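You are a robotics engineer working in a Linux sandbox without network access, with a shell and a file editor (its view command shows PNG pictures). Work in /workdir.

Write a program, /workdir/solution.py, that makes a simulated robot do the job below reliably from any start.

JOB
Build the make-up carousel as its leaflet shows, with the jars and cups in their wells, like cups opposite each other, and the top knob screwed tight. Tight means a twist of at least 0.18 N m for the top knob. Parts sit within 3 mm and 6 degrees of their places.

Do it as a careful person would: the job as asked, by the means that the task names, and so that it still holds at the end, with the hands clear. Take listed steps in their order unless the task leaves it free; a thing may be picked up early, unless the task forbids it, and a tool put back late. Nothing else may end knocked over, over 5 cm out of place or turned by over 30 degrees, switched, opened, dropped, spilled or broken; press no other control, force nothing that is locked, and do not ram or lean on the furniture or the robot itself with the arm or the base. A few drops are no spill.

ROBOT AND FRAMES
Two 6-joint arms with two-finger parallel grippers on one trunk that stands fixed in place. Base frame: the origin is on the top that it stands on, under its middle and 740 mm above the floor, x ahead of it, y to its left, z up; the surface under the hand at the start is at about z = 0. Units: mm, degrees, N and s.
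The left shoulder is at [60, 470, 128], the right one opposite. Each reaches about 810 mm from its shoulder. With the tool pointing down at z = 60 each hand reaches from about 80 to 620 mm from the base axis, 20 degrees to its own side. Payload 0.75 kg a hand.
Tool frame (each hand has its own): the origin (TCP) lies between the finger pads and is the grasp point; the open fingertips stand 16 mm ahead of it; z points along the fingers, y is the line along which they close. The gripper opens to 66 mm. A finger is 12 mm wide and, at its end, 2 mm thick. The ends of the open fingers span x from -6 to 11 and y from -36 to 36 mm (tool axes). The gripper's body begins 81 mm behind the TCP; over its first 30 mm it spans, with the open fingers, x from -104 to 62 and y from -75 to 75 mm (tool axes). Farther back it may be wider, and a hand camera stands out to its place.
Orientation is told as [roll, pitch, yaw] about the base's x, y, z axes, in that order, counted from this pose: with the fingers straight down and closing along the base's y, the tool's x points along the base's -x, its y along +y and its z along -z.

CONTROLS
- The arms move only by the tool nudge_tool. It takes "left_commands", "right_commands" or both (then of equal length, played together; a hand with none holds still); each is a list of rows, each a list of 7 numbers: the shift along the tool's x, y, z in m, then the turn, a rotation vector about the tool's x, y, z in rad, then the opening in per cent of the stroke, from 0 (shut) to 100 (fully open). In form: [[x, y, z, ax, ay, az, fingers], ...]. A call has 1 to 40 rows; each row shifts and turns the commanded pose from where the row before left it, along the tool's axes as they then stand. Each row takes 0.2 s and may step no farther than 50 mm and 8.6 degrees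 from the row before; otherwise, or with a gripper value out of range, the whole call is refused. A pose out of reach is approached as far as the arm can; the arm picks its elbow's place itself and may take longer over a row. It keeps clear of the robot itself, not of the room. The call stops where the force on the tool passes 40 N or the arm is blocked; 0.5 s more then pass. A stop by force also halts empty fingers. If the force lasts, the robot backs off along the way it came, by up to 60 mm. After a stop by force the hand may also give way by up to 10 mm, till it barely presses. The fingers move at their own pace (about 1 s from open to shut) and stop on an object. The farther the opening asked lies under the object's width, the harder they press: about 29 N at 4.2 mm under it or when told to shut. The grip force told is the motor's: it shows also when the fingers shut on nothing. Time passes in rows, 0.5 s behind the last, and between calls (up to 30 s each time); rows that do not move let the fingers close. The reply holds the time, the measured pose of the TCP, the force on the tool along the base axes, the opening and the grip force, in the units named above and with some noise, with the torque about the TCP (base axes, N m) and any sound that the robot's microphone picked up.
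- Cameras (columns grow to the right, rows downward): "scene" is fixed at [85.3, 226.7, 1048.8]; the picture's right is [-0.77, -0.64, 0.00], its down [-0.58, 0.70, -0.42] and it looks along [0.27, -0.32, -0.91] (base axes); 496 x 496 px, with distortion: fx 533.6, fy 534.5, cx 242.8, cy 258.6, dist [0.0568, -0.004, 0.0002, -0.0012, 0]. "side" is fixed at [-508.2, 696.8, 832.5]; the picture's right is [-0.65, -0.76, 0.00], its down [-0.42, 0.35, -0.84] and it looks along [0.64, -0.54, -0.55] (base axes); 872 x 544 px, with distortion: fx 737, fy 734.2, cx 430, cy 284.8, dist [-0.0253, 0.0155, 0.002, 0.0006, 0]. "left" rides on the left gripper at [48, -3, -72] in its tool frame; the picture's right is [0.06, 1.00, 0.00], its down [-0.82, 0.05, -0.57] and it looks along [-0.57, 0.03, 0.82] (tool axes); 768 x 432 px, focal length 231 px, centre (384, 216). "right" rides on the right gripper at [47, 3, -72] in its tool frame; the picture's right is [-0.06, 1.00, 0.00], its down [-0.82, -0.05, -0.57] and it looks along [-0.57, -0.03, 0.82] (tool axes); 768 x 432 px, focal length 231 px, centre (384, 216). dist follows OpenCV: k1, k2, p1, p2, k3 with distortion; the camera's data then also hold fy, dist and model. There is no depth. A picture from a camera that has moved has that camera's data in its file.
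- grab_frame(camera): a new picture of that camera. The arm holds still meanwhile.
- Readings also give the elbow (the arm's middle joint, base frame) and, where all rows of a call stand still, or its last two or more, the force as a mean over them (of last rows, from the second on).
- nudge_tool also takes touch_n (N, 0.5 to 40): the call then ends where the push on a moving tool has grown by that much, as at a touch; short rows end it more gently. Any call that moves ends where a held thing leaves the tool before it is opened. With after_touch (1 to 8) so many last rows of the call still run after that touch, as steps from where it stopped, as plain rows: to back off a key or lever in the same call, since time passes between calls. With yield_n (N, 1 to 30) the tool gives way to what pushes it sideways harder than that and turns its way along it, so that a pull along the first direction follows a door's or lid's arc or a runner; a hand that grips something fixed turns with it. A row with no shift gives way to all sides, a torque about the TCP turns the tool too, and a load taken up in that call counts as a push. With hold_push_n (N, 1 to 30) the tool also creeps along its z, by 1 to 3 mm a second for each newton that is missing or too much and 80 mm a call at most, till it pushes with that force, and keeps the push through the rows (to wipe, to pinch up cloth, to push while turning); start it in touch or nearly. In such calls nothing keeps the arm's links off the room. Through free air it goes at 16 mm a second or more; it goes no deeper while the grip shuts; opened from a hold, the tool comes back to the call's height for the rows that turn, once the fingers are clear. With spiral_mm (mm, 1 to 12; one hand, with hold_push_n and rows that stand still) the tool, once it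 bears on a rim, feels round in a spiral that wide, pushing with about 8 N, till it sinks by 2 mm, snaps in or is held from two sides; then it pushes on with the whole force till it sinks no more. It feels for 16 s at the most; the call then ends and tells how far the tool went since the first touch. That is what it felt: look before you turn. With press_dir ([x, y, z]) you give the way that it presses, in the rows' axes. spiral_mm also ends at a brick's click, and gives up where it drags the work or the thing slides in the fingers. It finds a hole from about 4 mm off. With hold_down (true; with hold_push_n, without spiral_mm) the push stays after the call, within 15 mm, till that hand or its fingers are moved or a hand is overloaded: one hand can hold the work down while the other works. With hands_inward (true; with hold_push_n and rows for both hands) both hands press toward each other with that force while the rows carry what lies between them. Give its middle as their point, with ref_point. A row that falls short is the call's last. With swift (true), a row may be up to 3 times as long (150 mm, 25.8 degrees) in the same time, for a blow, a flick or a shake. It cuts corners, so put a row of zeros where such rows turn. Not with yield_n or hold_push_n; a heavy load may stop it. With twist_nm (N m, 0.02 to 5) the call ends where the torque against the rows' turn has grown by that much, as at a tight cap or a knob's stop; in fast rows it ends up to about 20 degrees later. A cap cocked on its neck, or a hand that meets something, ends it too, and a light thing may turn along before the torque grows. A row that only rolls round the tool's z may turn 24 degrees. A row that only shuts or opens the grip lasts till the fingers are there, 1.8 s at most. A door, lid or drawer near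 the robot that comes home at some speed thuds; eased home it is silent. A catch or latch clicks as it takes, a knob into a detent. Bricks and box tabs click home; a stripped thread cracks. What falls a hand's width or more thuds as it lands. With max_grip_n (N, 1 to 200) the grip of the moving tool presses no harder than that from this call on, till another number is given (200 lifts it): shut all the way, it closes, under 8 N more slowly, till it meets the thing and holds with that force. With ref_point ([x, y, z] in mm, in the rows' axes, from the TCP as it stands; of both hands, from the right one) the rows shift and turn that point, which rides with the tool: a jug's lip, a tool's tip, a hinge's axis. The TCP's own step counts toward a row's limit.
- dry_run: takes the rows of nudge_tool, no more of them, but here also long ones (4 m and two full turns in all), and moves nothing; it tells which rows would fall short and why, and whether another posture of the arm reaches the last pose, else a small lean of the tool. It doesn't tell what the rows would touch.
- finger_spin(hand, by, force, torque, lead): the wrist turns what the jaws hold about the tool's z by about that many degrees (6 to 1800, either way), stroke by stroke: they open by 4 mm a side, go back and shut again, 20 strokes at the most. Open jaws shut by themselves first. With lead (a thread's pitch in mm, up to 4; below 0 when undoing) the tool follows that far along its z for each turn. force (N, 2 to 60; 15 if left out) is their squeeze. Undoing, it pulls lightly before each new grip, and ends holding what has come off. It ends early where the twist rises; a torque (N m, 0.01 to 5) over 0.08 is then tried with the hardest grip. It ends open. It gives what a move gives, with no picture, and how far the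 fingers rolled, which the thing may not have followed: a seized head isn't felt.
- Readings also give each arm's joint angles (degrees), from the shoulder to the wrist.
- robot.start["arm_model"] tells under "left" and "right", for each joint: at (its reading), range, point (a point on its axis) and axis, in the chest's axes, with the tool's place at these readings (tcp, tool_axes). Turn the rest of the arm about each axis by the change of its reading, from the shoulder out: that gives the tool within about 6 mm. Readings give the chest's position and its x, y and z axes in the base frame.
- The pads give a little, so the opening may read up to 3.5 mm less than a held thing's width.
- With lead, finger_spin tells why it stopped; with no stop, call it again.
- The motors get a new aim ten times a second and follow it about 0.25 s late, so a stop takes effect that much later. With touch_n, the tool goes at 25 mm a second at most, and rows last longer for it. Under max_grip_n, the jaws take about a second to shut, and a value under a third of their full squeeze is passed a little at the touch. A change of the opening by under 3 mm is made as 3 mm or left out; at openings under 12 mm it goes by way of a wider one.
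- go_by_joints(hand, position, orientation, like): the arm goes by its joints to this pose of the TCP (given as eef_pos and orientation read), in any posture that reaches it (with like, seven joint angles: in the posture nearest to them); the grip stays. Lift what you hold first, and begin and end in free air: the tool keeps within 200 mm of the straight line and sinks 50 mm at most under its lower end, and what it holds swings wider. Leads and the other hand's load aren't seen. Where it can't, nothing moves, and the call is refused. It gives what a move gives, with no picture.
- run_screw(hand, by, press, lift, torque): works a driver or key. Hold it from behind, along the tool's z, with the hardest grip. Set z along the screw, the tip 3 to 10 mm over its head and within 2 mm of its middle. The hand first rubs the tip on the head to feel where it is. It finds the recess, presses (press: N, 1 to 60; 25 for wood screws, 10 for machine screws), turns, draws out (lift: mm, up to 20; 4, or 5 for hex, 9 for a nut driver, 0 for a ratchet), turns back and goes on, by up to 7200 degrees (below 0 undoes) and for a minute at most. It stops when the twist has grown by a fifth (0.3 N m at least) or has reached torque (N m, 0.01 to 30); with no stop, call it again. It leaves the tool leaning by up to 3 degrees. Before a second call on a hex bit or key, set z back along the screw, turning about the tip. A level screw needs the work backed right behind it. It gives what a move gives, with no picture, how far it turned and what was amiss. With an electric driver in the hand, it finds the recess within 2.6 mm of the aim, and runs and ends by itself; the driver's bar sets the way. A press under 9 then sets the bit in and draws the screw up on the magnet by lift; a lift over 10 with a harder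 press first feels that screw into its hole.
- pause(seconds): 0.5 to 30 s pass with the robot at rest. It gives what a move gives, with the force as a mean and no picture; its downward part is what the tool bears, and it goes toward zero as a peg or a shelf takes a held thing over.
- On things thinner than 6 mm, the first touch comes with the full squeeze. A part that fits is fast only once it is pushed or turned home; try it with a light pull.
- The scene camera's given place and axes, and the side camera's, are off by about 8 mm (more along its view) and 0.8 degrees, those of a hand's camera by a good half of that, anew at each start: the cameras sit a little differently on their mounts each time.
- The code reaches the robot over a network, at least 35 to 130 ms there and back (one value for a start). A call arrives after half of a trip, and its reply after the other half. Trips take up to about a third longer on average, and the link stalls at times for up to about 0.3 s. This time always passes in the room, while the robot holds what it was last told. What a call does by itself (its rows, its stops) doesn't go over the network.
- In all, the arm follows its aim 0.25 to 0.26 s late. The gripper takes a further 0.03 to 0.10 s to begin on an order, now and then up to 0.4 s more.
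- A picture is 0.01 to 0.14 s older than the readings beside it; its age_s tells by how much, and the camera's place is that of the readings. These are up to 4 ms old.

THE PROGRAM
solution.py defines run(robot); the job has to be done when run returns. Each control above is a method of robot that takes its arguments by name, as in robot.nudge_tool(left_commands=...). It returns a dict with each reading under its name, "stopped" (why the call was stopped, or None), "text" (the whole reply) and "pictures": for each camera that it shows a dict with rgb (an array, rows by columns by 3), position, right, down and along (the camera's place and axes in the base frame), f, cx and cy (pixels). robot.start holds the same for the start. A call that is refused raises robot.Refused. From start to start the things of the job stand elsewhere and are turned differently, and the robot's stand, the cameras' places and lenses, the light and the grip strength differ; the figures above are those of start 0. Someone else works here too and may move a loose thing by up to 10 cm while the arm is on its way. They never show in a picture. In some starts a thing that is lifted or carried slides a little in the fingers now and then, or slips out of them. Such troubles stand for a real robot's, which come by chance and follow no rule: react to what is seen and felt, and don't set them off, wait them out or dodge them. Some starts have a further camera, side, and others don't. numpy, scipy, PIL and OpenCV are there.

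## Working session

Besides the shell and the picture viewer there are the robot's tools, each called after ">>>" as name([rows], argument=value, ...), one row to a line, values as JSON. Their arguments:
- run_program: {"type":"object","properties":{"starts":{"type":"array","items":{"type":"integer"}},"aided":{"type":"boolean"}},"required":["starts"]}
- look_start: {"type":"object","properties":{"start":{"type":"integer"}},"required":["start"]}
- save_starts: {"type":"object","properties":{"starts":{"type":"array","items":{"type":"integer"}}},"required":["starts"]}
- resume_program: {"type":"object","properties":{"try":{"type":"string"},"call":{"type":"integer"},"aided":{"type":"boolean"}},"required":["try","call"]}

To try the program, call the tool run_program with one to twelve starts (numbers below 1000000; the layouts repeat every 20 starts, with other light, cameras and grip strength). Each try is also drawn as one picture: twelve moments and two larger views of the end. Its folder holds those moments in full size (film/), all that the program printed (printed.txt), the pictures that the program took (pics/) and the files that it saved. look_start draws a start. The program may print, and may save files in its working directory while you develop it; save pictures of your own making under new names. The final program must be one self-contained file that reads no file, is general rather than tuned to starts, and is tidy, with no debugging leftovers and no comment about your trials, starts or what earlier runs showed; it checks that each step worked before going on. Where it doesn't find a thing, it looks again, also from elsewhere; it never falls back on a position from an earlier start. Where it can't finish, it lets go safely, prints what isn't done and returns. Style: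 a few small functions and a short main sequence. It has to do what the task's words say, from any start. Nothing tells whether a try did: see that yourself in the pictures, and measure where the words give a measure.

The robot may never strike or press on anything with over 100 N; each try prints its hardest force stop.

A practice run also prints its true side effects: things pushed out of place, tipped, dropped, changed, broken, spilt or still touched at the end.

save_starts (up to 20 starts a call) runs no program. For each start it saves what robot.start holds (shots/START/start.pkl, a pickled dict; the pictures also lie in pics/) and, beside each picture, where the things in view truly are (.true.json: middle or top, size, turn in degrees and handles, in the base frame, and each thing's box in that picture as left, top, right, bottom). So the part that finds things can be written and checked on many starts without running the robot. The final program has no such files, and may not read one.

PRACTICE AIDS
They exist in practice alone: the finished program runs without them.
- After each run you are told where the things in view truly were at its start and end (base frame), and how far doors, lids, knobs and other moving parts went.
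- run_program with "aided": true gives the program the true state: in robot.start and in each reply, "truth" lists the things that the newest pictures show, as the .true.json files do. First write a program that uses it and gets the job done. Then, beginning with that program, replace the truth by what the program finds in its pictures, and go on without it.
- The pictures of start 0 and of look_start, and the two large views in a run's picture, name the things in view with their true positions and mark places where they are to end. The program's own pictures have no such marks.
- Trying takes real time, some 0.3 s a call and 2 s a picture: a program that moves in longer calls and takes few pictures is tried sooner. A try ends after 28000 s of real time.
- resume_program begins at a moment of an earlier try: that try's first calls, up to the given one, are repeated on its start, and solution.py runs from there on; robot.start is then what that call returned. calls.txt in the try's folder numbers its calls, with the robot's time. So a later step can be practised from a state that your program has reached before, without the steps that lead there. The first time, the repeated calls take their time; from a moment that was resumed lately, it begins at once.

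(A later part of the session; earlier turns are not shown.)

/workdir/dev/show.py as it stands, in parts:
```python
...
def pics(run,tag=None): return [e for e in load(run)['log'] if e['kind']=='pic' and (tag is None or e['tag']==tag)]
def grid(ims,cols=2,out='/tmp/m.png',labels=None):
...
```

```bash
cd /workdir/dev; cat src/c_view.py src/c_wparts.py src/d_cal.py src/e_plan.py
```

```text
# ---------------------------------------------------------------- pictures and outlines

# A finger's hull: tool x, distance out from its pad, tool z.
FINGER = np.array([(9, 0, 16), (-2, 0, 16), (9, 3, 16), (18, 12, -32), (26, 10, -50), (27, 50, -50), (-14, 0, -90), (-14, 50, -90)])


def camera_pose(picture):
    pose = frame(picture['position'])
    pose[:3, :3] = Rotation.from_matrix(np.transpose([picture[k] for k in ('right', 'down', 'along')])).as_matrix()
    return pose


class View:
    """A picture of a hand's camera, with that camera's true pose."""

    def __init__(self, arm, picture):
        self.arm, self.q, self.width = arm, arm.q, arm.width
        self.rgb = picture['rgb'].astype(np.float32)
        self.focal, self.middle = picture['f'], np.array([picture['cx'], picture['cy']]) - .5
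        self.place()

    def place(self):
        self.pose, tool = self.arm.camera(self.q), self.arm.true_pose(self.q)
        self.free = np.ones(self.rgb.shape[:2], np.uint8)
        for side in (1, -1):
            corners = self.project(carried(tool, (FINGER + [0, self.width / 2, 0]) * [1, side, 1]))
            cv2.fillConvexPoly(self.free, cv2.convexHull(corners.astype(np.int32)), 0)
        self.free = cv2.erode(self.free, np.ones((9, 9)), borderValue=0)

    def project(self, points):
        local = carried(inv(self.pose), points)
        return np.clip(local[..., :2] / np.maximum(local[..., 2:], 1) * self.focal + self.middle, -9e3, 9e3)

    def sample(self, pixels, image=None, method=cv2.INTER_CUBIC):
        grid = pixels.reshape(len(pixels), -1, 2).astype(np.float32)
        values = cv2.remap(self.rgb if image is None else image, grid, None, method)
        return values.reshape(*pixels.shape[:-1], -1)

    def shows(self, pixels):
        return self.sample(pixels, self.free, cv2.INTER_NEAREST)[..., 0] > 0

    def edges(self, outline, pose, reach):
        """For each point of the outline: the edge's normal in the picture, its distance along that, its strength."""
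        points = carried(pose, outline[:, :3])
        pixels = self.project(points)
        along = self.project(carried(pose, outline[:, :3] + .2 * outline[:, 3:6])) - pixels
        along /= norm(along, axis=1, keepdims=True) + 1e-9
        across = along[:, ::-1] * [-1, 1]
        steps = np.arange(-reach - 1, reach + 1.1, .5)
        line = pixels[:, None] + steps[:, None] * across[:, None]
        colours = sum(self.sample(line + k * along[:, None]) for k in (-1, 0, 1)) / 3
        change, steps = colours[:, 2:] - colours[:, :-2], steps[1:-1]
        sign = outline[:, 6:7]
        slope = np.where(sign == 0, np.sqrt((change ** 2).mean(2)), np.maximum(change.mean(2) * sign, 0))
        before, here, after = slope[:, :-2], slope[:, 1:-1], slope[:, 2:]
        peaks = here * (here >= before) * (here > after) * np.exp(-.5 * (steps[1:-1] / reach) ** 2)
        best = np.arange(len(outline)), peaks.argmax(1)
        shift = steps[1:-1][best[1]] + .25 * (before - after)[best] / np.minimum((before - 2 * here + after)[best], -1e-6)
        strength = here[best] * (peaks[best] > 0) / (colours.mean((1, 2)) + 30)
        return across, shift, np.where(self.shows(pixels), strength, np.nan)

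    def fit(self, part, guess, spread, reaches=(8, 5, 3, 2, 1.5), faint=.03):
        """Moves the part's outline, by about the spread at most, onto the picture's edges."""
        pose, prior = guess, np.diag(1 / np.array(spread, float) ** 2)
        for reach in reaches:
            outline = part.outline(carried(inv(pose), self.pose[:3, 3]))
            across, shift, strength = self.edges(outline, pose, reach)
            points = carried(pose, outline[:, :3])
            local = carried(inv(self.pose), points)
            depth = np.maximum(local[:, 2:], 1)
            pull = np.c_[across, -(across * local[:, :2] / depth).sum(1)] * self.focal / depth @ self.pose[:3, :3].T
            jacobian = np.c_[pull, np.radians(np.cross(points - pose[:3, 3], pull))]
            step, strayed = np.zeros(6), gap(pose, guess)
            for scale in np.maximum([reach, reach / 2, reach / 4, reach / 5], .35):
                weight = (strength > faint) / (1 + ((shift - jacobian @ step) / scale) ** 2) / max(1, reach / 2) ** 2
                information = jacobian.T @ (jacobian * weight[:, None])
                step = np.linalg.solve(information + prior, jacobian.T @ (weight * shift) - prior @ strayed)
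            pose = nudged(pose, step)
        on_edge = (strength > faint) & (abs(shift - jacobian @ step) < .8)
        seen = np.isfinite(strength)
        return Fit(self, pose, information, on_edge.sum() / max(seen.sum(), 1), seen.mean())


class Fit:
    """An outline's pose as a view shows it, the share of it that is in view, and the share of that on edges."""

    def __init__(self, view, pose, information, support, seen):
        self.view, self.pose, self.information, self.support, self.seen = view, pose, information, support, seen


# ---------------------------------------------------------------- the parts (origin: middle of the underside)

def arc(radius, height, sign, centre=(0, 0), count=40, middle=0, half=np.pi):
    """Outline rows: point, tangent and contrast (1: brighter outside, -1: brighter inside, 0: either)."""
    angle = middle + half * ((np.arange(count) + .5) / count * 2 - 1)
    cos, sin, one = np.cos(angle), np.sin(angle), np.ones(count)
    return np.c_[centre[0] + radius * cos, centre[1] + radius * sin, height * one, -sin, cos, 0 * one, sign * one]


def segment(first, last, count):
    first, last = np.array(first, float), np.array(last, float)
    share = (np.arange(count)[:, None] + .5) / count
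    return np.c_[first + share * (last - first), np.tile((last - first) / norm(last - first), (count, 1)), np.zeros(count)]


class Part:
    """A round part. It is taken across its width, at the height grip."""
    yaws, offset = range(0, 360, 15), 0

    def __init__(self, name, radius, height, grip, squeeze, circles=(), width=None):
        self.name, self.radius, self.height, self.grip, self.squeeze = name, radius, height, grip, squeeze
        self.circles, self.width = list(circles), width or 2 * radius

    def outline(self, eye):
        """The edges that show from the eye, a point in the part's own frame."""
        toward = np.arctan2(eye[1], eye[0])
        half = np.arccos(min(1, self.radius / norm(eye[:2])))
        edges = self.circles * int(eye[2] > self.height)
        for height, whole in ((self.height, eye[2] > self.height), (0, eye[2] < 0)):
            if whole or half > .5:
                edges.append(arc(self.radius, height, 0, count=48 if whole else 16, middle=toward, half=np.pi if whole else half))
        if half > .5:
            for x, y in arc(self.radius, 0, 0, count=2, middle=toward, half=2 * half)[:, :2]:
                edges.append(segment((x, y, 0), (x, y, self.height), int(self.height / 4)))
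        return np.vstack(edges)

    def surface(self):
        return np.vstack([arc(self.radius, z, 0, count=16)[:, :3] for z in np.linspace(0, self.height, 4)])


class Disc(Part):
    """A wide, white part with a stem in its middle, by which it is taken."""

    def outline(self, eye):
        return np.vstack(self.circles)

    def surface(self):
        stem = [arc(self.width / 2, z, 0, count=6)[:, :3] for z in np.linspace(self.height, 20, self.height // 8)]
        return np.vstack(stem + [arc(self.radius, z, 0, count=48)[:, :3] for z in (0, self.circles[0][0, 2])])


class Divider(Part):
    yaws, offset = (0, 180), 10

    def outline(self, eye):
        x, y = np.array([self.radius, self.width / 2]) * np.where(eye[:2] < 0, -1, 1)
        top = [(x, y, self.height), (-x, y, self.height), (-x, -y, self.height), (x, -y, self.height)]
        edges = [segment(a, b, 20 if a[1] == b[1] else 6) for a, b in zip(top, top[1:] + top[:1])]
        uprights = [(x, y), (-x, y)] * int(abs(eye[1]) > 15) + [(x, -y)] * int(abs(eye[0]) > 45)
        return np.vstack(edges + [segment((a, b, 14), (a, b, self.height), 10) for a, b in uprights])

    def surface(self):
        return np.array(list(itertools.product(np.linspace(-36, 36, 9), (-2, 2), (0, 20, 40))))


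def tier(name, radius, height, rim, hub, pitch, well, well_top):
    circles = [arc(radius, rim, -1, count=160), arc(radius - 3.2, rim, 1, count=100),
               arc(hub, height, -1, count=36), arc(4.5, height, 1, count=24)]
    for centre in arc(pitch, 0, 0, count=4)[:, :2]:
        circles += [arc(well, well_top, 1, centre, 32), arc(well + 3, well_top, -1, centre, 32)]
    return Disc(name, radius, height, height - 9, 200, circles, 2 * hub)


FOOT = Disc('foot', 70, 166, 120, 200, [arc(70, 11.3, -1, count=160)], 8)
LARGE = tier('large tier', 90, 62, 18.1, 13, 56, 17.1, 9.4)
SMALL = tier('small tier', 68, 42, 11.1, 11, 43, 17.4, 10.3)
RING = Part('bearing ring', 24, 10, 9, 200, [arc(5, 10, 0, count=16)])
SLEEVE = Part('spacer sleeve', 12.5, 16, 10, 200, [arc(5, 16, 0, count=16)])
COLLAR = Part('collar', 12, 9, 9, 200, [arc(6, 9, 0, count=16)])
KNOB = Part('top knob', 14, 20, 11, 200)
JAR = Part('powder jar', 16.5, 29, 20, 15)
TALL = Part('tall cup', 17, 38, 24, 8, [arc(15, 38, 0)])
LOW = Part('low cup', 17, 26, 18, 8, [arc(15, 26, 0)])
DIVIDER = Divider('divider', 36, 40, 31, 200, width=4)


# ---------------------------------------------------------------- learning the arms' errors

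MAT = 8     # height of the mat that the parts lie on


def upright(pose, height):
    return frame((*pose[:2, 3], height), (0, 0, bearing(pose[:, 0])))


def calibrate(arms, sightings):
    """Fits the arms' errors to sightings (name, fit) of things that stand still on the mat."""
    things = {name: upright(fit.pose, MAT) for name, fit in sightings}
    size, unsteadiness = len(ERROR_SPREAD), np.diag([.2] * 3 + [.07] * 3) ** 2
    seen = [inv(fit.view.pose) @ fit.pose for _, fit in sightings]
    prior = np.r_[np.tile(1 / ERROR_SPREAD ** 2, len(arms)), np.full(3 * len(things), 1e-4)]
    for sweep in range(6):
        normal = np.diag(prior)
        gradient = prior * np.r_[np.ravel([arm.errors for arm in arms]), np.zeros(3 * len(things))]
        for (name, fit), relative in zip(sightings, seen):
            arm, thing = fit.view.arm, len(arms) * size + 3 * list(things).index(name)
            miss, *varied = (gap(arm.camera(fit.view.q, arm.errors + change) @ relative, things[name])
                             for change in .01 * np.eye(size + 1, size, -1))
            jacobian = np.zeros((6, len(prior)))
            jacobian[:, arms.index(arm) * size:][:, :size] = (varied - miss).T / .01
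            jacobian[[0, 1, 5], [thing, thing + 1, thing + 2]] = -1
            weight = fit.information @ inv(np.eye(6) + unsteadiness @ fit.information)
            weight /= 1 + (sweep > 1) * (miss @ weight @ miss) / 16
            normal, gradient = normal + jacobian.T @ weight @ jacobian, gradient + jacobian.T @ weight @ miss
        step = -np.linalg.solve(normal, gradient)
        for arm, change in zip(arms, step[:len(arms) * size].reshape(-1, size)):
            arm.errors = arm.errors + change
        for name, (east, north, turn) in zip(list(things), step[len(arms) * size:].reshape(-1, 3)):
            things[name] = nudged(things[name], np.array([east, north, 0, 0, 0, turn]))
    for (_, fit), relative in zip(sightings, seen):
        fit.view.place()
        fit.pose = fit.view.pose @ relative
    return things


# ---------------------------------------------------------------- choosing how to hold a part

PAD = np.array([3, 0, 9])       # the point between the fingertips that meets a part's axis
# Boxes round the hand, as x, y and z ranges; the fingers' y counts from their pads.
FINGER_BOXES = np.array([[(-4, 11), (0, 5), (7, 16)], [(-9, 16), (0, 11), (-5, 7)],
                         [(-16, 22), (0, 19), (-25, -5)], [(-27, 33), (0, 27), (-81, -25)]], float)
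BODY_BOXES = np.array([[(-37, 30), (-77, 77), (-110, -81)], [(25, 63), (-12, 12), (-95, -72)],
                       [(-116, -37), (-23, 23), (-142, -95)], [(-40, 40), (-40, 40), (-225, -110)]], float)


def holding(part, yaw, lean):
    """The tool's pose in the frame of the part that it holds."""
    return pointing((part.offset, 0, part.grip), yaw, lean) @ frame(-PAD)


def clearance(tool, opening, obstacles):
    """How far the hand keeps from the obstacles' points; the table counts for all but the fingertips."""
    fingers = FINGER_BOXES + np.array([0, opening / 2, 0])[:, None]
    boxes = np.concatenate([fingers, fingers * [[1], [-1], [1]], BODY_BOXES])
    middle, half = boxes.mean(2), abs(np.diff(boxes)[..., 0]) / 2
    lowest = carried(tool, middle)[:, 2] - half @ abs(tool[2, :3])
    local = carried(inv(tool), obstacles)
    local = local[norm(local - [0, 0, -90], axis=1) < 190]
    distance = (abs(local[:, None] - middle) - half).max(2)
    return min(distance.min(initial=99), np.delete(lowest, [0, 1, 4, 5]).min() - MAT + 4)


def ease(arm, tool, opening, obstacles, rise):
    """A score for working at this tool pose and that much above it: 0 is ideal, None is out of the question."""
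    room = min(clearance(raised(tool, height), opening, obstacles) for height in (0, 20, 45))
    if room < 1:
        return None
    low, high = arm.solve(tool), arm.solve(raised(tool, rise))
    if low is None or high is None or abs(low[5] - high[5]) > 90:
        return None
    q = np.array([low, high])
    strain = np.maximum(0, [q[:, 4].max() - 108, 30 - q[:, 4].min(), 22 - q[:, 2].min(), abs(q[:, 3]).max() - 40,
                            abs(q[:, 5]).max() - 160])
    return -strain.sum() / 2 - 40 / min(room, 12) + 40 / 12 - abs(low[5]) / 200


def best_tool(arm, part, poses, lean, opening, obstacles, rise, yaws=None):
    """Of all ways to hold the part at these poses with this lean, the easiest: score and tool pose."""
    tools = [pose @ holding(part, yaw, lean) for pose in poses for yaw in yaws or part.yaws]
    scored = [(ease(arm, tool, opening, obstacles, rise), tool) for tool in tools]
    return max((entry for entry in scored if entry[0] is not None), key=lambda entry: entry[0], default=(-np.inf, None))


def block(low, high, step=12):
    """Points on the top and the sides of a box."""
    axes = [np.linspace(a, b, int((b - a) / step) + 2) for a, b in zip(low, high)]
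    points = np.array(list(itertools.product(*axes)))
    return points[np.isclose(points, low)[:, :2].any(1) | np.isclose(points, high).any(1)]
```

```bash
cd /workdir/dev; cat e2.py dbg.py off.py dry.py show.py e1.py mk.sh
```

```text
def say(*a): print(*[np.round(x,2) if isinstance(x,(float,np.ndarray,np.floating)) else x for x in a],flush=True)
def tru(robot,name):
    r=robot.grab_frame(camera='scene'); return [(t['centre'],t['yaw'],t['tilt']) for t in r.get('truth',[]) if t['name']==name]
def sounds(a): return [l for l in a.reply['text'].split('\n') if 'sound' in l.lower() or 'thud' in l.lower() or 'click' in l.lower()]
FIX=np.vstack([block((200,355,0),(560,400,130)),np.array([(525+.5*z,y,z) for z in range(0,290,15) for y in range(-310,140,15)]),
   arc(55,30,0,count=24)[:,:3],arc(40,90,0,count=24)[:,:3],block((-40,365,0),(175,575,70),20),block((-40,-575,0),(175,-365,70),20)])
def P(x,y,z=8,yaw=0): return frame((x,y,z),(0,0,yaw))
W=[(FOOT,P(390,-85)),(RING,P(170,125,0)),(LARGE,P(425,140)),(SMALL,P(428,-301,8,-4)),(SLEEVE,P(411,324)),(COLLAR,P(441,259)),(KNOB,P(274,-32)),
   (JAR,P(289,44)),(JAR,P(280,110)),(JAR,P(280,175)),(JAR,P(288,324)),(TALL,P(271,-126)),(TALL,P(251,-492)),(LOW,P(344,-193)),(LOW,P(308,-390))]+[(DIVIDER,P(x,-435,11,90)) for x in (365,410,455,500)]
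W=[list(w) for w in W]
def obst(skip): return np.vstack([FIX]+[carried(T,p.surface()) for i,(p,T) in enumerate(W) if i!=skip])
def travel(a,goal,z):
    here=a.pose; z0=max(z,0)
    up=raised(here,max(0,z-here[2,3])); over=raised(goal,max(0,z-goal[2,3]))
    while a.solve(up) is None: up=up@frame(turn=(0,-5,0))
    while a.solve(over) is None: over=over@frame(turn=(0,-5,0))
    a.move(up,over,goal)
def choose(a,i,seats,leans=(0,-10,10,-20,20,30),rise=60,top=60):
    part,T=W[i]; O=obst(i); best=None
    for lean in leans:
        s1,t1=best_tool(a,part,[T,T@spin(180)] if part is DIVIDER else [T],lean,min(66,part.width+24),O,rise)
        s2,t2=best_tool(a,part,seats,lean,part.width+8,O,top)
        sc=s1+s2-abs(lean)/10
        if best is None or sc>best[0]: best=(sc,lean,t1,t2)
    say('choose',part.name,best[0],best[1],bearing(-best[2][:,0]),bearing(-best[3][:,0])); return best[1:]
def pick(a,i,tool,up=45):
    part,T=W[i]; G=inv(T)@tool; TAG[0]='pick '+part.name
    a.opening=min(66,part.width+24)/.66
    travel(a,raised(tool,up),200)
    v=a.look(); f=v.fit(part,T,[4,4,1,.5,.5,3],(12,8,5,3,2,1.5)); say('seen',gap(f.pose,T),f.support,f.seen); T=upright(f.pose,T[2,3])
    a.move(raised(T@G,8),pace=15); a.centre((T@G)[:3,3],within=1); a.move(T@G,pace=5); say('at',gap(a.pose,T@G))
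    a.grip(0,part.squeeze); held=inv(a.pose)@T; say('gripped',a.width,a.reply[a.side+'_grasp_force'],gap(a.pose,T@G))
    a.load=6 if part is FOOT else 1.2 if isinstance(part,Disc) else .2
    a.move(raised(a.pose,25),pace=8); TAG[0]='held '+part.name
    v=a.look(); f=v.fit(part,a.pose@held,[2,2,2,3,3,1],(8,5,3,2,1.5)); say('in hand',gap(inv(a.pose)@f.pose,held),f.support,f.seen,a.width,a.force)
    LOG[-1]['held']=held
    return inv(a.pose)@f.pose if f.support>.5 else held
def aim(tool,held,seat):
    """tool pose near this one that puts the held part's axis on the seat's"""
    p=tool@held; return frame(seat[:3,3],(0,0,bearing(p[:,0])))@inv(held)
def release(a,part):
    a.grip(part.width+10); a.load=0; say('released',sounds(a))
def setup(robot):
    A={k:Arm(robot,k) for k in ('left','right')}
    for k,e in pickle.load(open('/workdir/dev/err1.pkl','rb')).items(): A[k].errors=e
    return A['left'],A['right']
HOME={'left':pointing((300,330,230),-30,25),'right':pointing((300,-330,230),30,25)}
def thread(a,i,S,z,limit=74):
    """onto the post, down to seat height z"""
    part=W[i][0]; seat=raised(S,z)
    lean,t1,t2=choose(a,i,[raised(S,max(z,166-limit-part.grip))],(0,),top=90)
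    held=pick(a,i,t1); entry=aim(t2,held,raised(S,166))
    travel(a,raised(entry,10),raised(entry,20)[2,3]); TAG[0]='hover '+part.name
    v=a.look(); f=v.fit(part,a.pose@held,[1,1,1,2,2,1],(5,3,2,1.5)); say('in hand',gap(inv(a.pose)@f.pose,held),f.support,f.seen)
    f=v.fit(FOOT,S,[3,3,1,.5,.5,1]); say('foot',gap(f.pose,S),f.support,f.seen)
    a.move(raised(entry,4),pace=4); a.centre(S[:3,3],held); say('centred',gap(a.pose@held,raised(S,166)))
    for h in (163,159,150,130):
        a.move(aim(t2,held,raised(S,h)),pace=3); say('down',h,gap(a.pose@held,raised(S,h)),a.force)
    end=max(z,166-limit-(inv(held))[2,3]); a.move(aim(t2,held,raised(S,end)),pace=8); say('down',end,gap(a.pose@held,raised(S,end)),a.force)
    release(a,part); a.move(raised(a.pose,200-a.pose[2,3]),pace=15); W[i][1]=seat; a.look()
def run(robot):
  try:
    L,R=setup(robot)
    for a in (L,R): travel(a,HOME[a.side],230)
    S=P(160,-20,0)
    lean,t1,t2=choose(R,0,[S]); held=pick(R,0,t1,70)
    goal=aim(t2,held,S); travel(R,raised(goal,12),190); TAG[0]='foot down'
    v=R.look(); f=v.fit(FOOT,R.pose@held,[3,3,5,3,3,1]); say('in hand',gap(inv(R.pose)@f.pose,held),f.support,f.seen,'abs',gap(f.pose,S)); held=inv(R.pose)@f.pose
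    goal=aim(t2,held,S); R.move(raised(goal,5),pace=4); R.load=0; R.move(raised(goal,-1),pace=2); say(gap(R.pose,goal),R.force); release(R,FOOT)
    R.move(raised(R.pose,75)); f=R.look().fit(FOOT,S,[8,8,1,.5,.5,1],(12,8,5,3,2,1.5)); say('foot',gap(f.pose,S),f.support,tru(robot,'carousel foot')); S=W[0][1]=upright(f.pose,0)
    travel(R,HOME['right'],230)
    travel(L,pointing((160,-20,200),-77),200); f=L.look().fit(FOOT,S,[8,8,1,.5,.5,1],(12,8,5,3,2,1.5)); say('foot L',gap(f.pose,S),f.support); S=upright(f.pose,0)
    thread(L,1,S,15); say(tru(robot,'bearing ring'))
    f=L.look().fit(FOOT,S,[8,8,1,.5,.5,1]); say('foot L',gap(f.pose,S),f.support); S=upright(f.pose,0)
    thread(L,2,S,25,76); 
    f=L.look().fit(LARGE,raised(S,25),[8,8,3,1,1,20]); say('large',gap(f.pose,S),f.support)
    travel(L,HOME['left'],230)
  finally: save(robot)

import pickle, json, time
np.set_printoptions(suppress=True,precision=2,linewidth=200)
LOG=[]
_look=Arm.look
def snap(self,tag=''):
    r=self.robot.grab_frame(camera=self.side); pic=r['pictures'][self.side]
    LOG.append(dict(kind='pic',side=self.side,tag=tag or TAG[0],pic=pic,q=self.q,width=self.width,errors=self.errors.copy(),load=self.load,time=self.reply['time'],truth=r.get('truth')))
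    return View(self,pic)
TAG=['']
Arm.look=snap
def save(robot,**kw): pickle.dump(dict(start=robot.start,log=LOG,**kw),open('log.pkl','wb'))
def truth(start,name):
    out={}
    for c in ['scene','side','left','right']:
        try: d=json.load(open(f'/workdir/shots/{start%20}/pics/000_{c}.true.json'))
        except Exception: continue
        for t in d['things']:
            if t['name']==name: out[tuple(t['centre'])]=t
    return list(out.values())
"""offline use of the sources"""
import glob
from show import load,grid,zoom
for f in sorted(glob.glob('/workdir/dev/src/*.py')): exec(compile(open(f).read(),f,'exec'))
exec(open('/workdir/dev/dbg.py').read())
class Fake:
    def __init__(s,start): s.start=start
    def go_by_joints(s,**k): return s.start
    class Refused(Exception): pass
def arms_of(start): return {s:Arm(Fake(start),s) for s in ('left','right')}
def view_of(arms,e,errors=True):
    a=arms[e['side']]; a.q=e['q']; a.width=e.get('width',e.get('w')); a.load=e.get('load',0)
    if errors and 'errors' in e and len(e['errors'])==len(a.errors): a.errors=e['errors']
    return View(a,e['pic'])
def draw(v,items=(),c=None,half=None,s=1,mask=True,gain=1):
    im=np.clip(v.rgb*gain,0,255).astype(np.uint8)
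    if c is None: c,half=(384,216),(384,216)
    elif len(c)==3: c=v.project(np.array(c,float))
    hx,hy=(half,half) if np.isscalar(half) else half
    if mask: im[cv2.morphologyEx(v.free,cv2.MORPH_GRADIENT,np.ones((2,2)))>0]=(0,255,0)
    im=zoom(im,c,half,s)
    for (o,T),col in zip(items,itertools.cycle([(255,0,0),(0,255,255),(255,255,0),(255,0,255)])):
        for u in (v.project(carried(T,o[:,:3]))-[c[0]-hx,c[1]-hy])*s:
            if abs(u).max()<5000: cv2.circle(im,tuple(int(x) for x in np.round(u*8)),7,col,-1,cv2.LINE_AA,3)
    return im
class Kinematic:
    """robot stand-in: follows commands exactly, shows the start pictures"""
    class Refused(Exception): pass
    def __init__(s,n):
        s.start=pickle.load(open(f'/workdir/shots/{n}/start.pkl','rb')); s.r=dict(s.start); s.a=arms_of(s.start); s.T={k:a.reading for k,a in s.a.items()}; s.q={k:a.q for k,a in s.a.items()}; s.calls=0
    def put(s,k,T):
        a=s.a[k]; q=a.solve(T,s.q[k],true=False)
        if q is None: print('cannot follow',k,T[:3,3],s.q[k]); q=s.q[k]
        s.T[k]=T; s.q[k]=q; q=q+(q-a.slack(q)[0]); T=a.chain(q)[0]
        s.r=dict(s.r); s.r[k+'_eef_pos']=T[:3,3]; s.r[k+'_orientation']=Rotation.from_matrix((T@DOWN)[:3,:3]).as_euler('xyz',degrees=True); s.r[k+'_joint angles']=list(np.insert(q,2,0))
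    def go_by_joints(s,hand,position,orientation,like):
        s.put(hand,frame(position,Rotation.from_euler('xyz',orientation,degrees=True).as_rotvec(degrees=True))@DOWN); return s.r
    def nudge_tool(s,left_commands=None,right_commands=None,**kw):
        s.calls+=1
        for k,rows in (('left',left_commands),('right',right_commands)):
            for r in rows or []:
                assert norm(r[:3])<.05 and np.degrees(norm(r[3:6]))<8.6,r
                s.put(k,s.T[k]@frame(np.array(r[:3])*1000,np.degrees(r[3:6]))); s.r['time']+=.2
        s.r['time']+=.5; return s.r
    def grab_frame(s,camera): return dict(pictures={camera:s.start['pictures'][camera]})
def measure(V,model,x,reaches=(6,4,2,1.5,1.5),faint=.03):
    """multi-view fit of model(x)->outline in world coordinates"""
    x=np.array(x,float); I=np.eye(4)
    for reach in reaches:
        O=model(x); obs=[]
        for v in V:
            n,d,st=v.edges(O,I,reach); ok=st>faint; obs.append((v,ok,n[ok],(v.project(O[:,:3])+d[:,None]*n)[ok]))
        def res(x):
            O=model(x); return np.concatenate([((v.project(O[ok,:3])-m)*n).sum(1) for v,ok,n,m in obs])
        o=least_squares(res,x,loss='cauchy',f_scale=max(.3,reach/5)); x=o.x
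    return x,np.median(abs(o.fun)).round(2),len(o.fun)
def line(a,b,sign,count=12):
    a,b=np.array(a,float),np.array(b,float); t=(np.arange(count)+.5)/count
    return np.c_[a+t[:,None]*(b-a),np.tile((b-a)/norm(b-a),(count,1)),np.full(count,sign)]
def mosaic(V,z=20,res=.8,xr=(60,600),yr=(-560,520)):
    X,Y=np.meshgrid(np.arange(xr[1],xr[0],-res),np.arange(yr[1],yr[0],-res),indexing='ij'); P=np.stack([X,Y,X*0+z],-1)
    best=np.zeros(X.shape); out=np.zeros(P.shape,np.uint8)
    for v in V:
        u=v.project(P); d=P-v.pose[:3,3]; w=(-d[...,2]/norm(d,axis=2))**3/norm(d,axis=2)*v.shows(u); m=w>best
        out[m]=np.clip(v.sample(u),0,255)[m]; best=np.maximum(best,w)
    for x in range(100,xr[1],100): out[int((xr[1]-x)/res),::6]=(255,0,0); cv2.putText(out,str(x),(0,int((xr[1]-x)/res)),0,.4,(255,255,0))
    for y in range(-500,yr[1],100): out[::6,int((yr[1]-y)/res)]=(255,0,0); cv2.putText(out,str(y),(int((yr[1]-y)/res),12),0,.4,(255,255,0))
    return out
import sys,os
from off import *
exec(open('/workdir/dev/'+sys.argv[1]).read()); os.chdir('/tmp')
for n in sys.argv[2:]:
    LOG.clear(); r=Kinematic(int(n)); run(r); print('dry',r.r['time'],r.calls,len(LOG))
import pickle,numpy as np,cv2
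def load(run):
    import glob
    return pickle.load(open(glob.glob(f'/workdir/runs/{run}*/log.pkl')[0],'rb'))
def pics(run,tag=None): return [e for e in load(run)['log'] if e['kind']=='pic' and (tag is None or e['tag']==tag)]
def grid(ims,cols=2,out='/tmp/m.png',labels=None):
    h=max(i.shape[0] for i in ims);w=max(i.shape[1] for i in ims)
    W=np.zeros((h*((len(ims)+cols-1)//cols),w*cols,3),np.uint8)
    for j,i in enumerate(ims):
        i=np.ascontiguousarray(i)
        if i.ndim==2: i=np.dstack([i]*3)
        if labels: cv2.putText(i,str(labels[j]),(3,14),0,.5,(255,255,0),1,cv2.LINE_AA)
        W[(j//cols)*h:(j//cols)*h+i.shape[0],(j%cols)*w:(j%cols)*w+i.shape[1]]=i
    cv2.imwrite(out,W[:,:,::-1])
def zoom(im,c,half,s):
    hx,hy=(half,half) if np.isscalar(half) else half
    M=np.array([[s,0,-(c[0]-hx)*s],[0,s,-(c[1]-hy)*s]],float)
    return cv2.warpAffine(im,M,(int(2*hx*s),int(2*hy*s)),flags=cv2.INTER_CUBIC)
def scatter(sets,size=(330,300),lim=None,title=''):
    im=np.full((size[1],size[0],3),255,np.uint8); A=np.vstack([s for s in sets if len(s)])
    lo,hi=(A.min(0),A.max(0)) if lim is None else map(np.array,lim); f=lambda p:(int(10+(p[0]-lo[0])/(hi[0]-lo[0]+1e-9)*(size[0]-20)),int(size[1]-10-(p[1]-lo[1])/(hi[1]-lo[1]+1e-9)*(size[1]-20)))
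    cv2.line(im,f((0,lo[1])),f((0,hi[1])),(180,180,180)); cv2.line(im,f((lo[0],0)),f((hi[0],0)),(180,180,180))
    for s,c in zip(sets,[(255,0,0),(0,140,0),(0,0,255),(200,0,200),(0,0,0)]):
        for p in s: cv2.circle(im,f(p),2,c,-1)
    cv2.putText(im,f'{title} x[{lo[0]:.2f},{hi[0]:.2f}] y[{lo[1]:.2f},{hi[1]:.2f}]',(3,14),0,.42,(0,0,0),1,cv2.LINE_AA); return im

def which(robot):
    p=np.array(robot.start['left_eef_pos']); best=None
    for s in range(20):
        st=pickle.load(open(f'/workdir/shots/{s}/start.pkl','rb'))
        d=norm(p-st['left_eef_pos'])+norm(np.array(robot.start['right_eef_pos'])-st['right_eef_pos'])
        if best is None or d<best[0]: best=(d,s)
    return best[1]
def viewing(arm,point,yaw,lean,dist,roll=0):
    T=pointing((0,0,0),yaw,lean)@frame(turn=(roll,0,0)); C=T@arm.mount
    ray=C[:3,:3]@np.array([0,-.45,1]); ray/=norm(ray)
    T[:3,3]=np.array(point)-dist*ray-C[:3,3]; return T
def run(robot):
  s=which(robot); print('layout',s)
  try:
    A={k:Arm(robot,k) for k in ('left','right')}; rng=np.random.default_rng(1)
    home={'left':pointing((300,330,250),-30,25),'right':pointing((300,-330,250),30,25)}
    for k,a in A.items(): a.move(home[k])
    for k,a in A.items():
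        for name,n in (('large tier' if k=='left' else 'small tier',14),('small tier' if k=='left' else 'large tier',3),('carousel foot',4)):
            c=np.array(truth(s,name)[0]['centre']); c[2]=20; az=bearing(c-a.pivots[1]); done=0
            for i in range(300):
                T=viewing(a,c,az+(-140+280*done/max(n-1,1) if n>5 else rng.uniform(-70,70)),rng.uniform(-20,30) if n>5 else rng.uniform(0,55),rng.uniform(230,330),rng.uniform(-20,20))
                body=carried(T,[(x,y,z) for x in (-104,62) for y in (-75,75) for z in (-81,-130)])
                if T[2,3]<200 or body[:,2].min()<200 or (body[:,0]>530+.4*body[:,2]).any() and body[:,2].min()<300: continue
                q=a.solve(T)
                if q is None or abs(q[3])>60 or q[4]<25 or q[2]<12: continue
                a.move(T); a.look(name); done+=1
                if done==n: break
        a.move(home[k])
    if s==0:
        R,L=A['right'],A['left']
        L.move(pointing((230,90,240),-90,60)); 
        for yaw in (90,0,-45):
            R.move(pointing((230,-150,200),yaw)); L.look('hand')
  finally: save(robot)
#!/bin/bash
# mk.sh [experiment.py]: solution = sources + debugging aids + experiment
cd /workdir/dev; cat src/*.py dbg.py $1 > ../solution.py; python3 -m py_compile ../solution.py; rm -rf ../__pycache__
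```

>>> run_program(starts=[1], aided=true)

```text
start 1: the program ran to its end; ended at 138 s after 71 calls; force stops 0; side effects: none; picture: runs/013_start1/film.png
truly, at the start (base frame, mm): carousel foot middle [390.0, -85.0, 91.0], turned -90.0 degrees; bearing ring middle [170.0, 125.0, 5.0], turned -19.0 degrees; spacer sleeve middle [411.0, 324.0, 16.0], turned 30.0 degrees; collar middle [441.0, 259.0, 13.0], turned 137.0 degrees; large tier middle [425.0, 140.0, 39.0], turned -90.0 degrees; small tier middle [428.0, -301.0, 29.0], turned -4.0 degrees; divider middle [365.0, -435.0, 31.0], turned -90.0 degrees; powder jar middle [289.0, 44.0, 23.0], turned 44.0 degrees; tall cup middle [271.0, -126.0, 27.0], turned 163.0 degrees; divider middle [410.0, -435.0, 31.0], turned -90.0 degrees; powder jar middle [280.0, 110.0, 23.0], turned -90.0 degrees; low cup middle [344.0, -193.0, 21.0], turned 121.0 degrees; divider middle [455.0, -435.0, 31.0], turned -90.0 degrees; powder jar middle [280.0, 175.0, 23.0], turned -90.0 degrees; tall cup middle [251.0, -492.0, 27.0], turned 39.0 degrees; divider middle [500.0, -435.0, 31.0], turned -90.0 degrees
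truly, at the end (base frame, mm): carousel foot middle [162.0, -20.0, 83.0], turned -60.0 degrees; bearing ring middle [161.0, -20.0, 19.0], turned -21.0 degrees; spacer sleeve middle [411.0, 324.0, 16.0], turned 30.0 degrees; collar middle [441.0, 259.0, 13.0], turned 137.0 degrees; large tier middle [162.0, -20.0, 55.0], turned -120.0 degrees; small tier middle [428.0, -301.0, 29.0], turned -4.0 degrees; divider middle [365.0, -435.0, 31.0], turned -90.0 degrees; powder jar middle [289.0, 44.0, 23.0], turned 44.0 degrees; tall cup middle [271.0, -126.0, 27.0], turned 163.0 degrees; divider middle [410.0, -435.0, 31.0], turned -90.0 degrees; powder jar middle [280.0, 110.0, 23.0], turned -90.0 degrees; low cup middle [344.0, -193.0, 21.0], turned 121.0 degrees; divider middle [455.0, -435.0, 31.0], turned -90.0 degrees; powder jar middle [280.0, 175.0, 23.0], turned -90.0 degrees; tall cup middle [251.0, -492.0, 27.0], turned 39.0 degrees; divider middle [500.0, -435.0, 31.0], turned -90.0 degrees
choose foot -0.02 0 45.0 75.0
seen [-0.83  0.5  -0.08 -0.03 -0.01 -0.  ] 0.99 1.0
at [ 0.59  1.31  3.97  0.33 -0.27  0.14]
gripped 7.6 24.6 [ 1.29  0.81  4.26  0.33 -0.27  0.04]
in hand [ 0.1  -0.11 -0.13  0.    0.05  0.  ] 0.98 0.68 7.6 [-0.2  0.4 -6.7]
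in hand [-0.03 -0.    0.2  -0.12  0.14  0.  ] 0.95 0.69 abs [ 1.25  2.13 15.61  0.34 -0.23 30.13]
[ 0.71  0.34 -0.37 -0.   -0.05  0.15] [ 0.1  1.9 -3.7]
released []
foot [ 0.72  0.13 -0.49 -0.05  0.06  0.  ] 0.91 [([162.0, -20.0, 83.0], -60.0, 0)]
foot L [-0.38 -0.52 -0.46  0.12  0.18 -0.  ] 0.84
choose bearing ring -0.03 0 -75.0 -75.0
seen [-1.31 -1.06 -0.78  0.02 -0.03  0.  ] 0.92 1.0
at [-0.06 -2.55  2.11 -0.5  -0.04 -0.13]
gripped 46.8 25.0 [ 0.15 -2.93  2.41 -0.47 -0.13 -0.13]
in hand [-0.61 -0.49  0.98 -0.26 -0.31  0.  ] 0.86 0.86 46.8 [-0.4  0.4 -1.6]
in hand [-0.05 -0.04  0.14 -0.05 -0.44  0.  ] 0.86 0.86
foot [-0.1   0.27 -0.33 -0.01  0.08  0.  ] 0.66 1.0
centred [-0.23 -0.25  7.98 -0.48 -0.27  0.04]
down 163 [-0.19 -1.18  1.92 -0.44 -0.05 -0.02] [ 0.2 -2.9 -0.3]
down 159 [ 0.13 -0.93  0.84 -0.34 -0.03  0.11] [-0.1 -1.6 -0.9]
down 150 [-0.09 -0.44 -1.53 -0.15  0.02  0.07] [ 0.4  0.6 -2.9]
down 130 [-0.35 -0.34  0.47 -0.14  0.02  0.17] [ 0.  -3.2  0.4]
down 70.64 [ 0.03 -0.91  6.3  -0.6  -0.22  0.28] [ 0.3  1.7 -0.3]
released []
[([161.0, -20.0, 19.0], -21.0, 0)]
foot L [ 0.06  0.34 -0.52  0.12  0.11  0.  ] 0.89
choose large tier -0.03 0 -45.0 -75.0
seen [-1.46  0.43 -0.4  -0.02  0.06  0.3 ] 0.91 0.81
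at [ 0.83 -0.12  3.2  -0.21 -0.36  0.01]
gripped 24.8 24.8 [ 1.04 -0.61  3.38 -0.28 -0.57  0.02]
in hand [-0.36  0.46  0.28 -0.01 -0.01  0.03] 0.84 0.64 24.8 [ 0.4 -1.5 -1.9]
in hand [-0.   -0.03 -0.01 -0.07  0.03 -0.02] 0.82 0.64
foot [ 0.62  5.01 -0.26  0.04  0.    0.  ] 0.06 1.0
centred [ -0.     0.32   5.45  -0.59  -0.26 -29.98]
down 163 [  0.3   -0.54  -0.09  -0.19  -0.15 -29.94] [ 1.2 -5.   0.2]
down 159 [ -0.15  -1.17   1.48  -0.6   -0.25 -30.  ] [ 1.5 -7.4  0.6]
down 150 [ -0.45   0.02  -1.33  -0.03  -0.04 -30.05] [-0.7  0.8 -3.5]
down 130 [ -0.19  -0.73   1.45  -0.3   -0.16 -30.02] [ 1.8 -4.9  0.4]
down 25 [ -0.27  -1.09   3.12  -0.49  -0.06 -30.05] [ 0.1  0.5 -1.7]
released []
large [-0.05 -0.05 23.77 -0.06  0.02  5.66] 0.49
```

View /workdir/runs/013_start1/film.png

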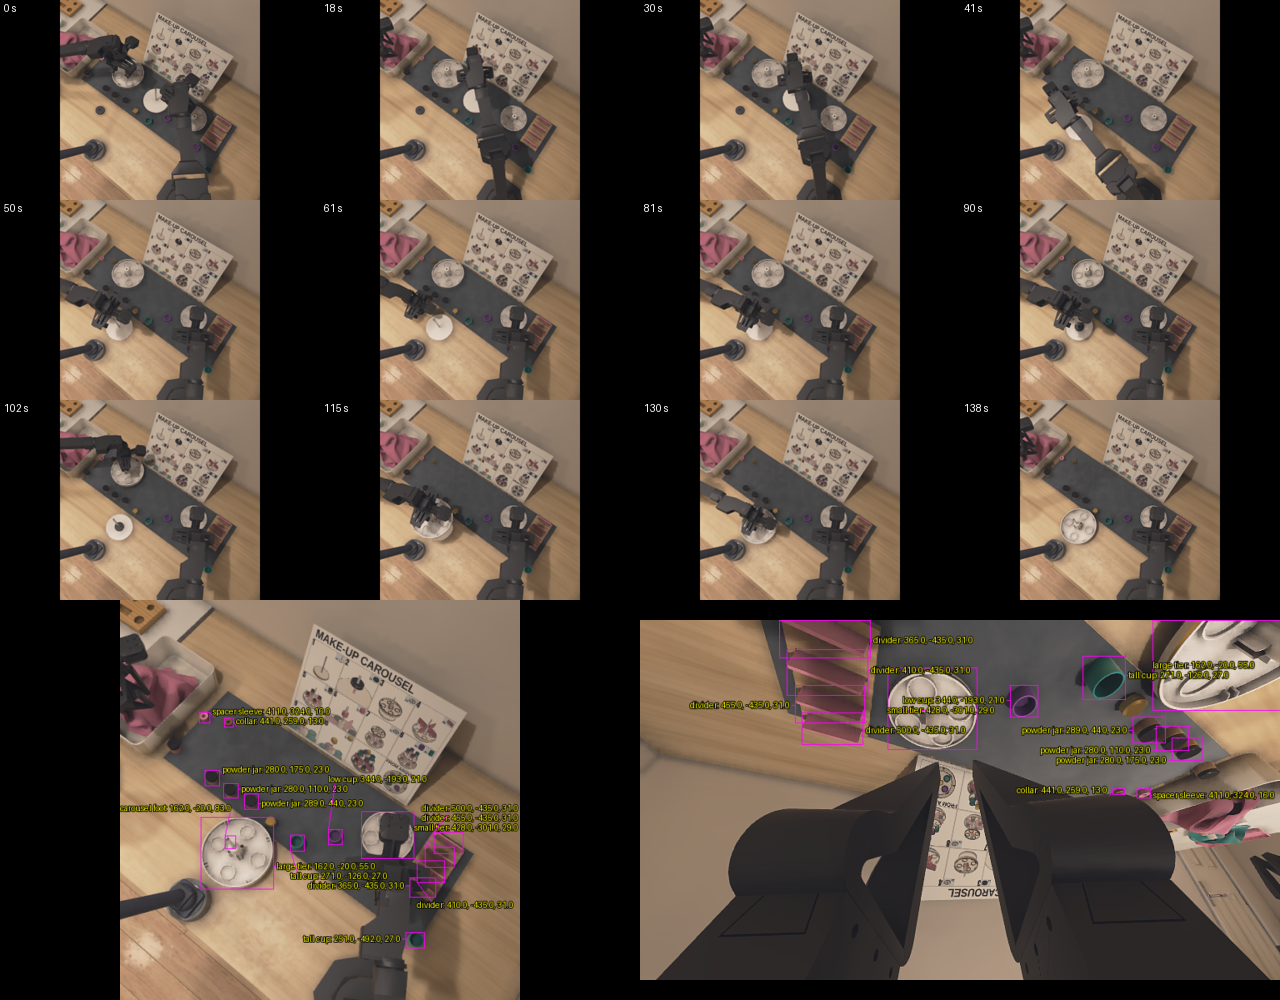

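```bash
cd /workdir/runs/013_start1; ls . film pics | head -60; cat calls.txt | head -80
```

```text
.:
calls.txt
film
film.png
log.pkl
pics
printed.txt
solution.py

film:
00_0s.png
01_18s.png
02_30s.png
03_41s.png
04_50s.png
05_61s.png
06_81s.png
07_90s.png
08_102s.png
09_115s.png
10_130s.png
11_138s.png

pics:
000_left.json
000_left.png
000_right.json
000_right.png
000_scene.json
000_scene.png
000_side.json
000_side.png
008_right.json
008_right.png
017_right.json
017_right.png
019_right.json
019_right.png
026_right.json
026_right.png
027_scene.json
027_scene.png
031_left.json
031_left.png
034_left.json
034_left.png
041_left.json
041_left.png
044_left.json
044_left.png
058_left.json
058_left.png
059_scene.json
059_scene.png
060_left.json
060_left.png
062_left.json
062_left.png
069_left.json
069_left.png
1 1.3 s go_by_joints
2 2.1 s go_by_joints
3 7.1 s nudge_tool
4 10.7 s nudge_tool
5 18.1 s nudge_tool
6 18.1 s grab_frame
7 20.1 s nudge_tool
8 22.2 s nudge_tool
9 24.4 s nudge_tool
10 26.2 s nudge_tool
11 28.1 s nudge_tool
12 29.9 s nudge_tool
13 29.9 s grab_frame
14 33.8 s nudge_tool
15 33.8 s grab_frame
16 35.6 s nudge_tool
17 37.5 s nudge_tool
18 39.5 s nudge_tool
19 41.1 s nudge_tool
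20 41.1 s grab_frame
21 41.2 s grab_frame
22 45.6 s nudge_tool
23 50.4 s nudge_tool
24 50.5 s grab_frame
25 55.5 s nudge_tool
26 55.5 s grab_frame
27 57.1 s nudge_tool
28 59.3 s nudge_tool
29 60.8 s nudge_tool
30 63.0 s nudge_tool
31 64.8 s nudge_tool
32 64.8 s grab_frame
33 69.6 s nudge_tool
34 69.7 s grab_frame
35 71.3 s nudge_tool
36 73.4 s nudge_tool
37 75.6 s nudge_tool
38 77.4 s nudge_tool
39 78.9 s nudge_tool
40 80.7 s nudge_tool
41 83.1 s nudge_tool
42 85.7 s nudge_tool
43 87.7 s nudge_tool
44 90.1 s nudge_tool
45 90.1 s grab_frame
46 90.2 s grab_frame
47 90.2 s grab_frame
48 95.0 s nudge_tool
49 95.0 s grab_frame
50 96.6 s nudge_tool
51 98.2 s nudge_tool
52 100.2 s nudge_tool
53 101.9 s nudge_tool
54 102.0 s grab_frame
55 107.2 s nudge_tool
56 107.3 s grab_frame
57 108.7 s nudge_tool
58 110.8 s nudge_tool
59 113.0 s nudge_tool
60 115.1 s nudge_tool
61 117.3 s nudge_tool
62 118.9 s nudge_tool
63 120.2 s nudge_tool
64 122.0 s nudge_tool
65 124.4 s nudge_tool
66 128.2 s nudge_tool
67 130.2 s nudge_tool
68 132.7 s nudge_tool
69 132.8 s grab_frame
70 132.8 s grab_frame
71 138.1 s nudge_tool
```

```bash
cd /workdir/dev; python3 -c "
from show import *
P=pics('013_start1'); print(len(P),[(e['side'],e['tag']) for e in P])
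grid([cv2.resize(e['pic']['rgb'],None,fx=.66,fy=.66,interpolation=cv2.INTER_AREA) for e in P],3,labels=[str(i)+e['tag'] for i,e in enumerate(P)])
"; cat /workdir/runs/013_start1/printed.txt | tail -3
```

```text
15 [('right', 'pick foot'), ('right', 'held foot'), ('right', 'foot down'), ('right', 'foot down'), ('left', 'foot down'), ('left', 'pick bearing ring'), ('left', 'held bearing ring'), ('left', 'hover bearing ring'), ('left', 'hover bearing ring'), ('left', 'hover bearing ring'), ('left', 'pick large tier'), ('left', 'held large tier'), ('left', 'hover large tier'), ('left', 'hover large tier'), ('left', 'hover large tier')]
down 25 [ -0.27  -1.09   3.12  -0.49  -0.06 -30.05] [ 0.1  0.5 -1.7]
released []
large [-0.05 -0.05 23.77 -0.06  0.02  5.66] 0.49
```

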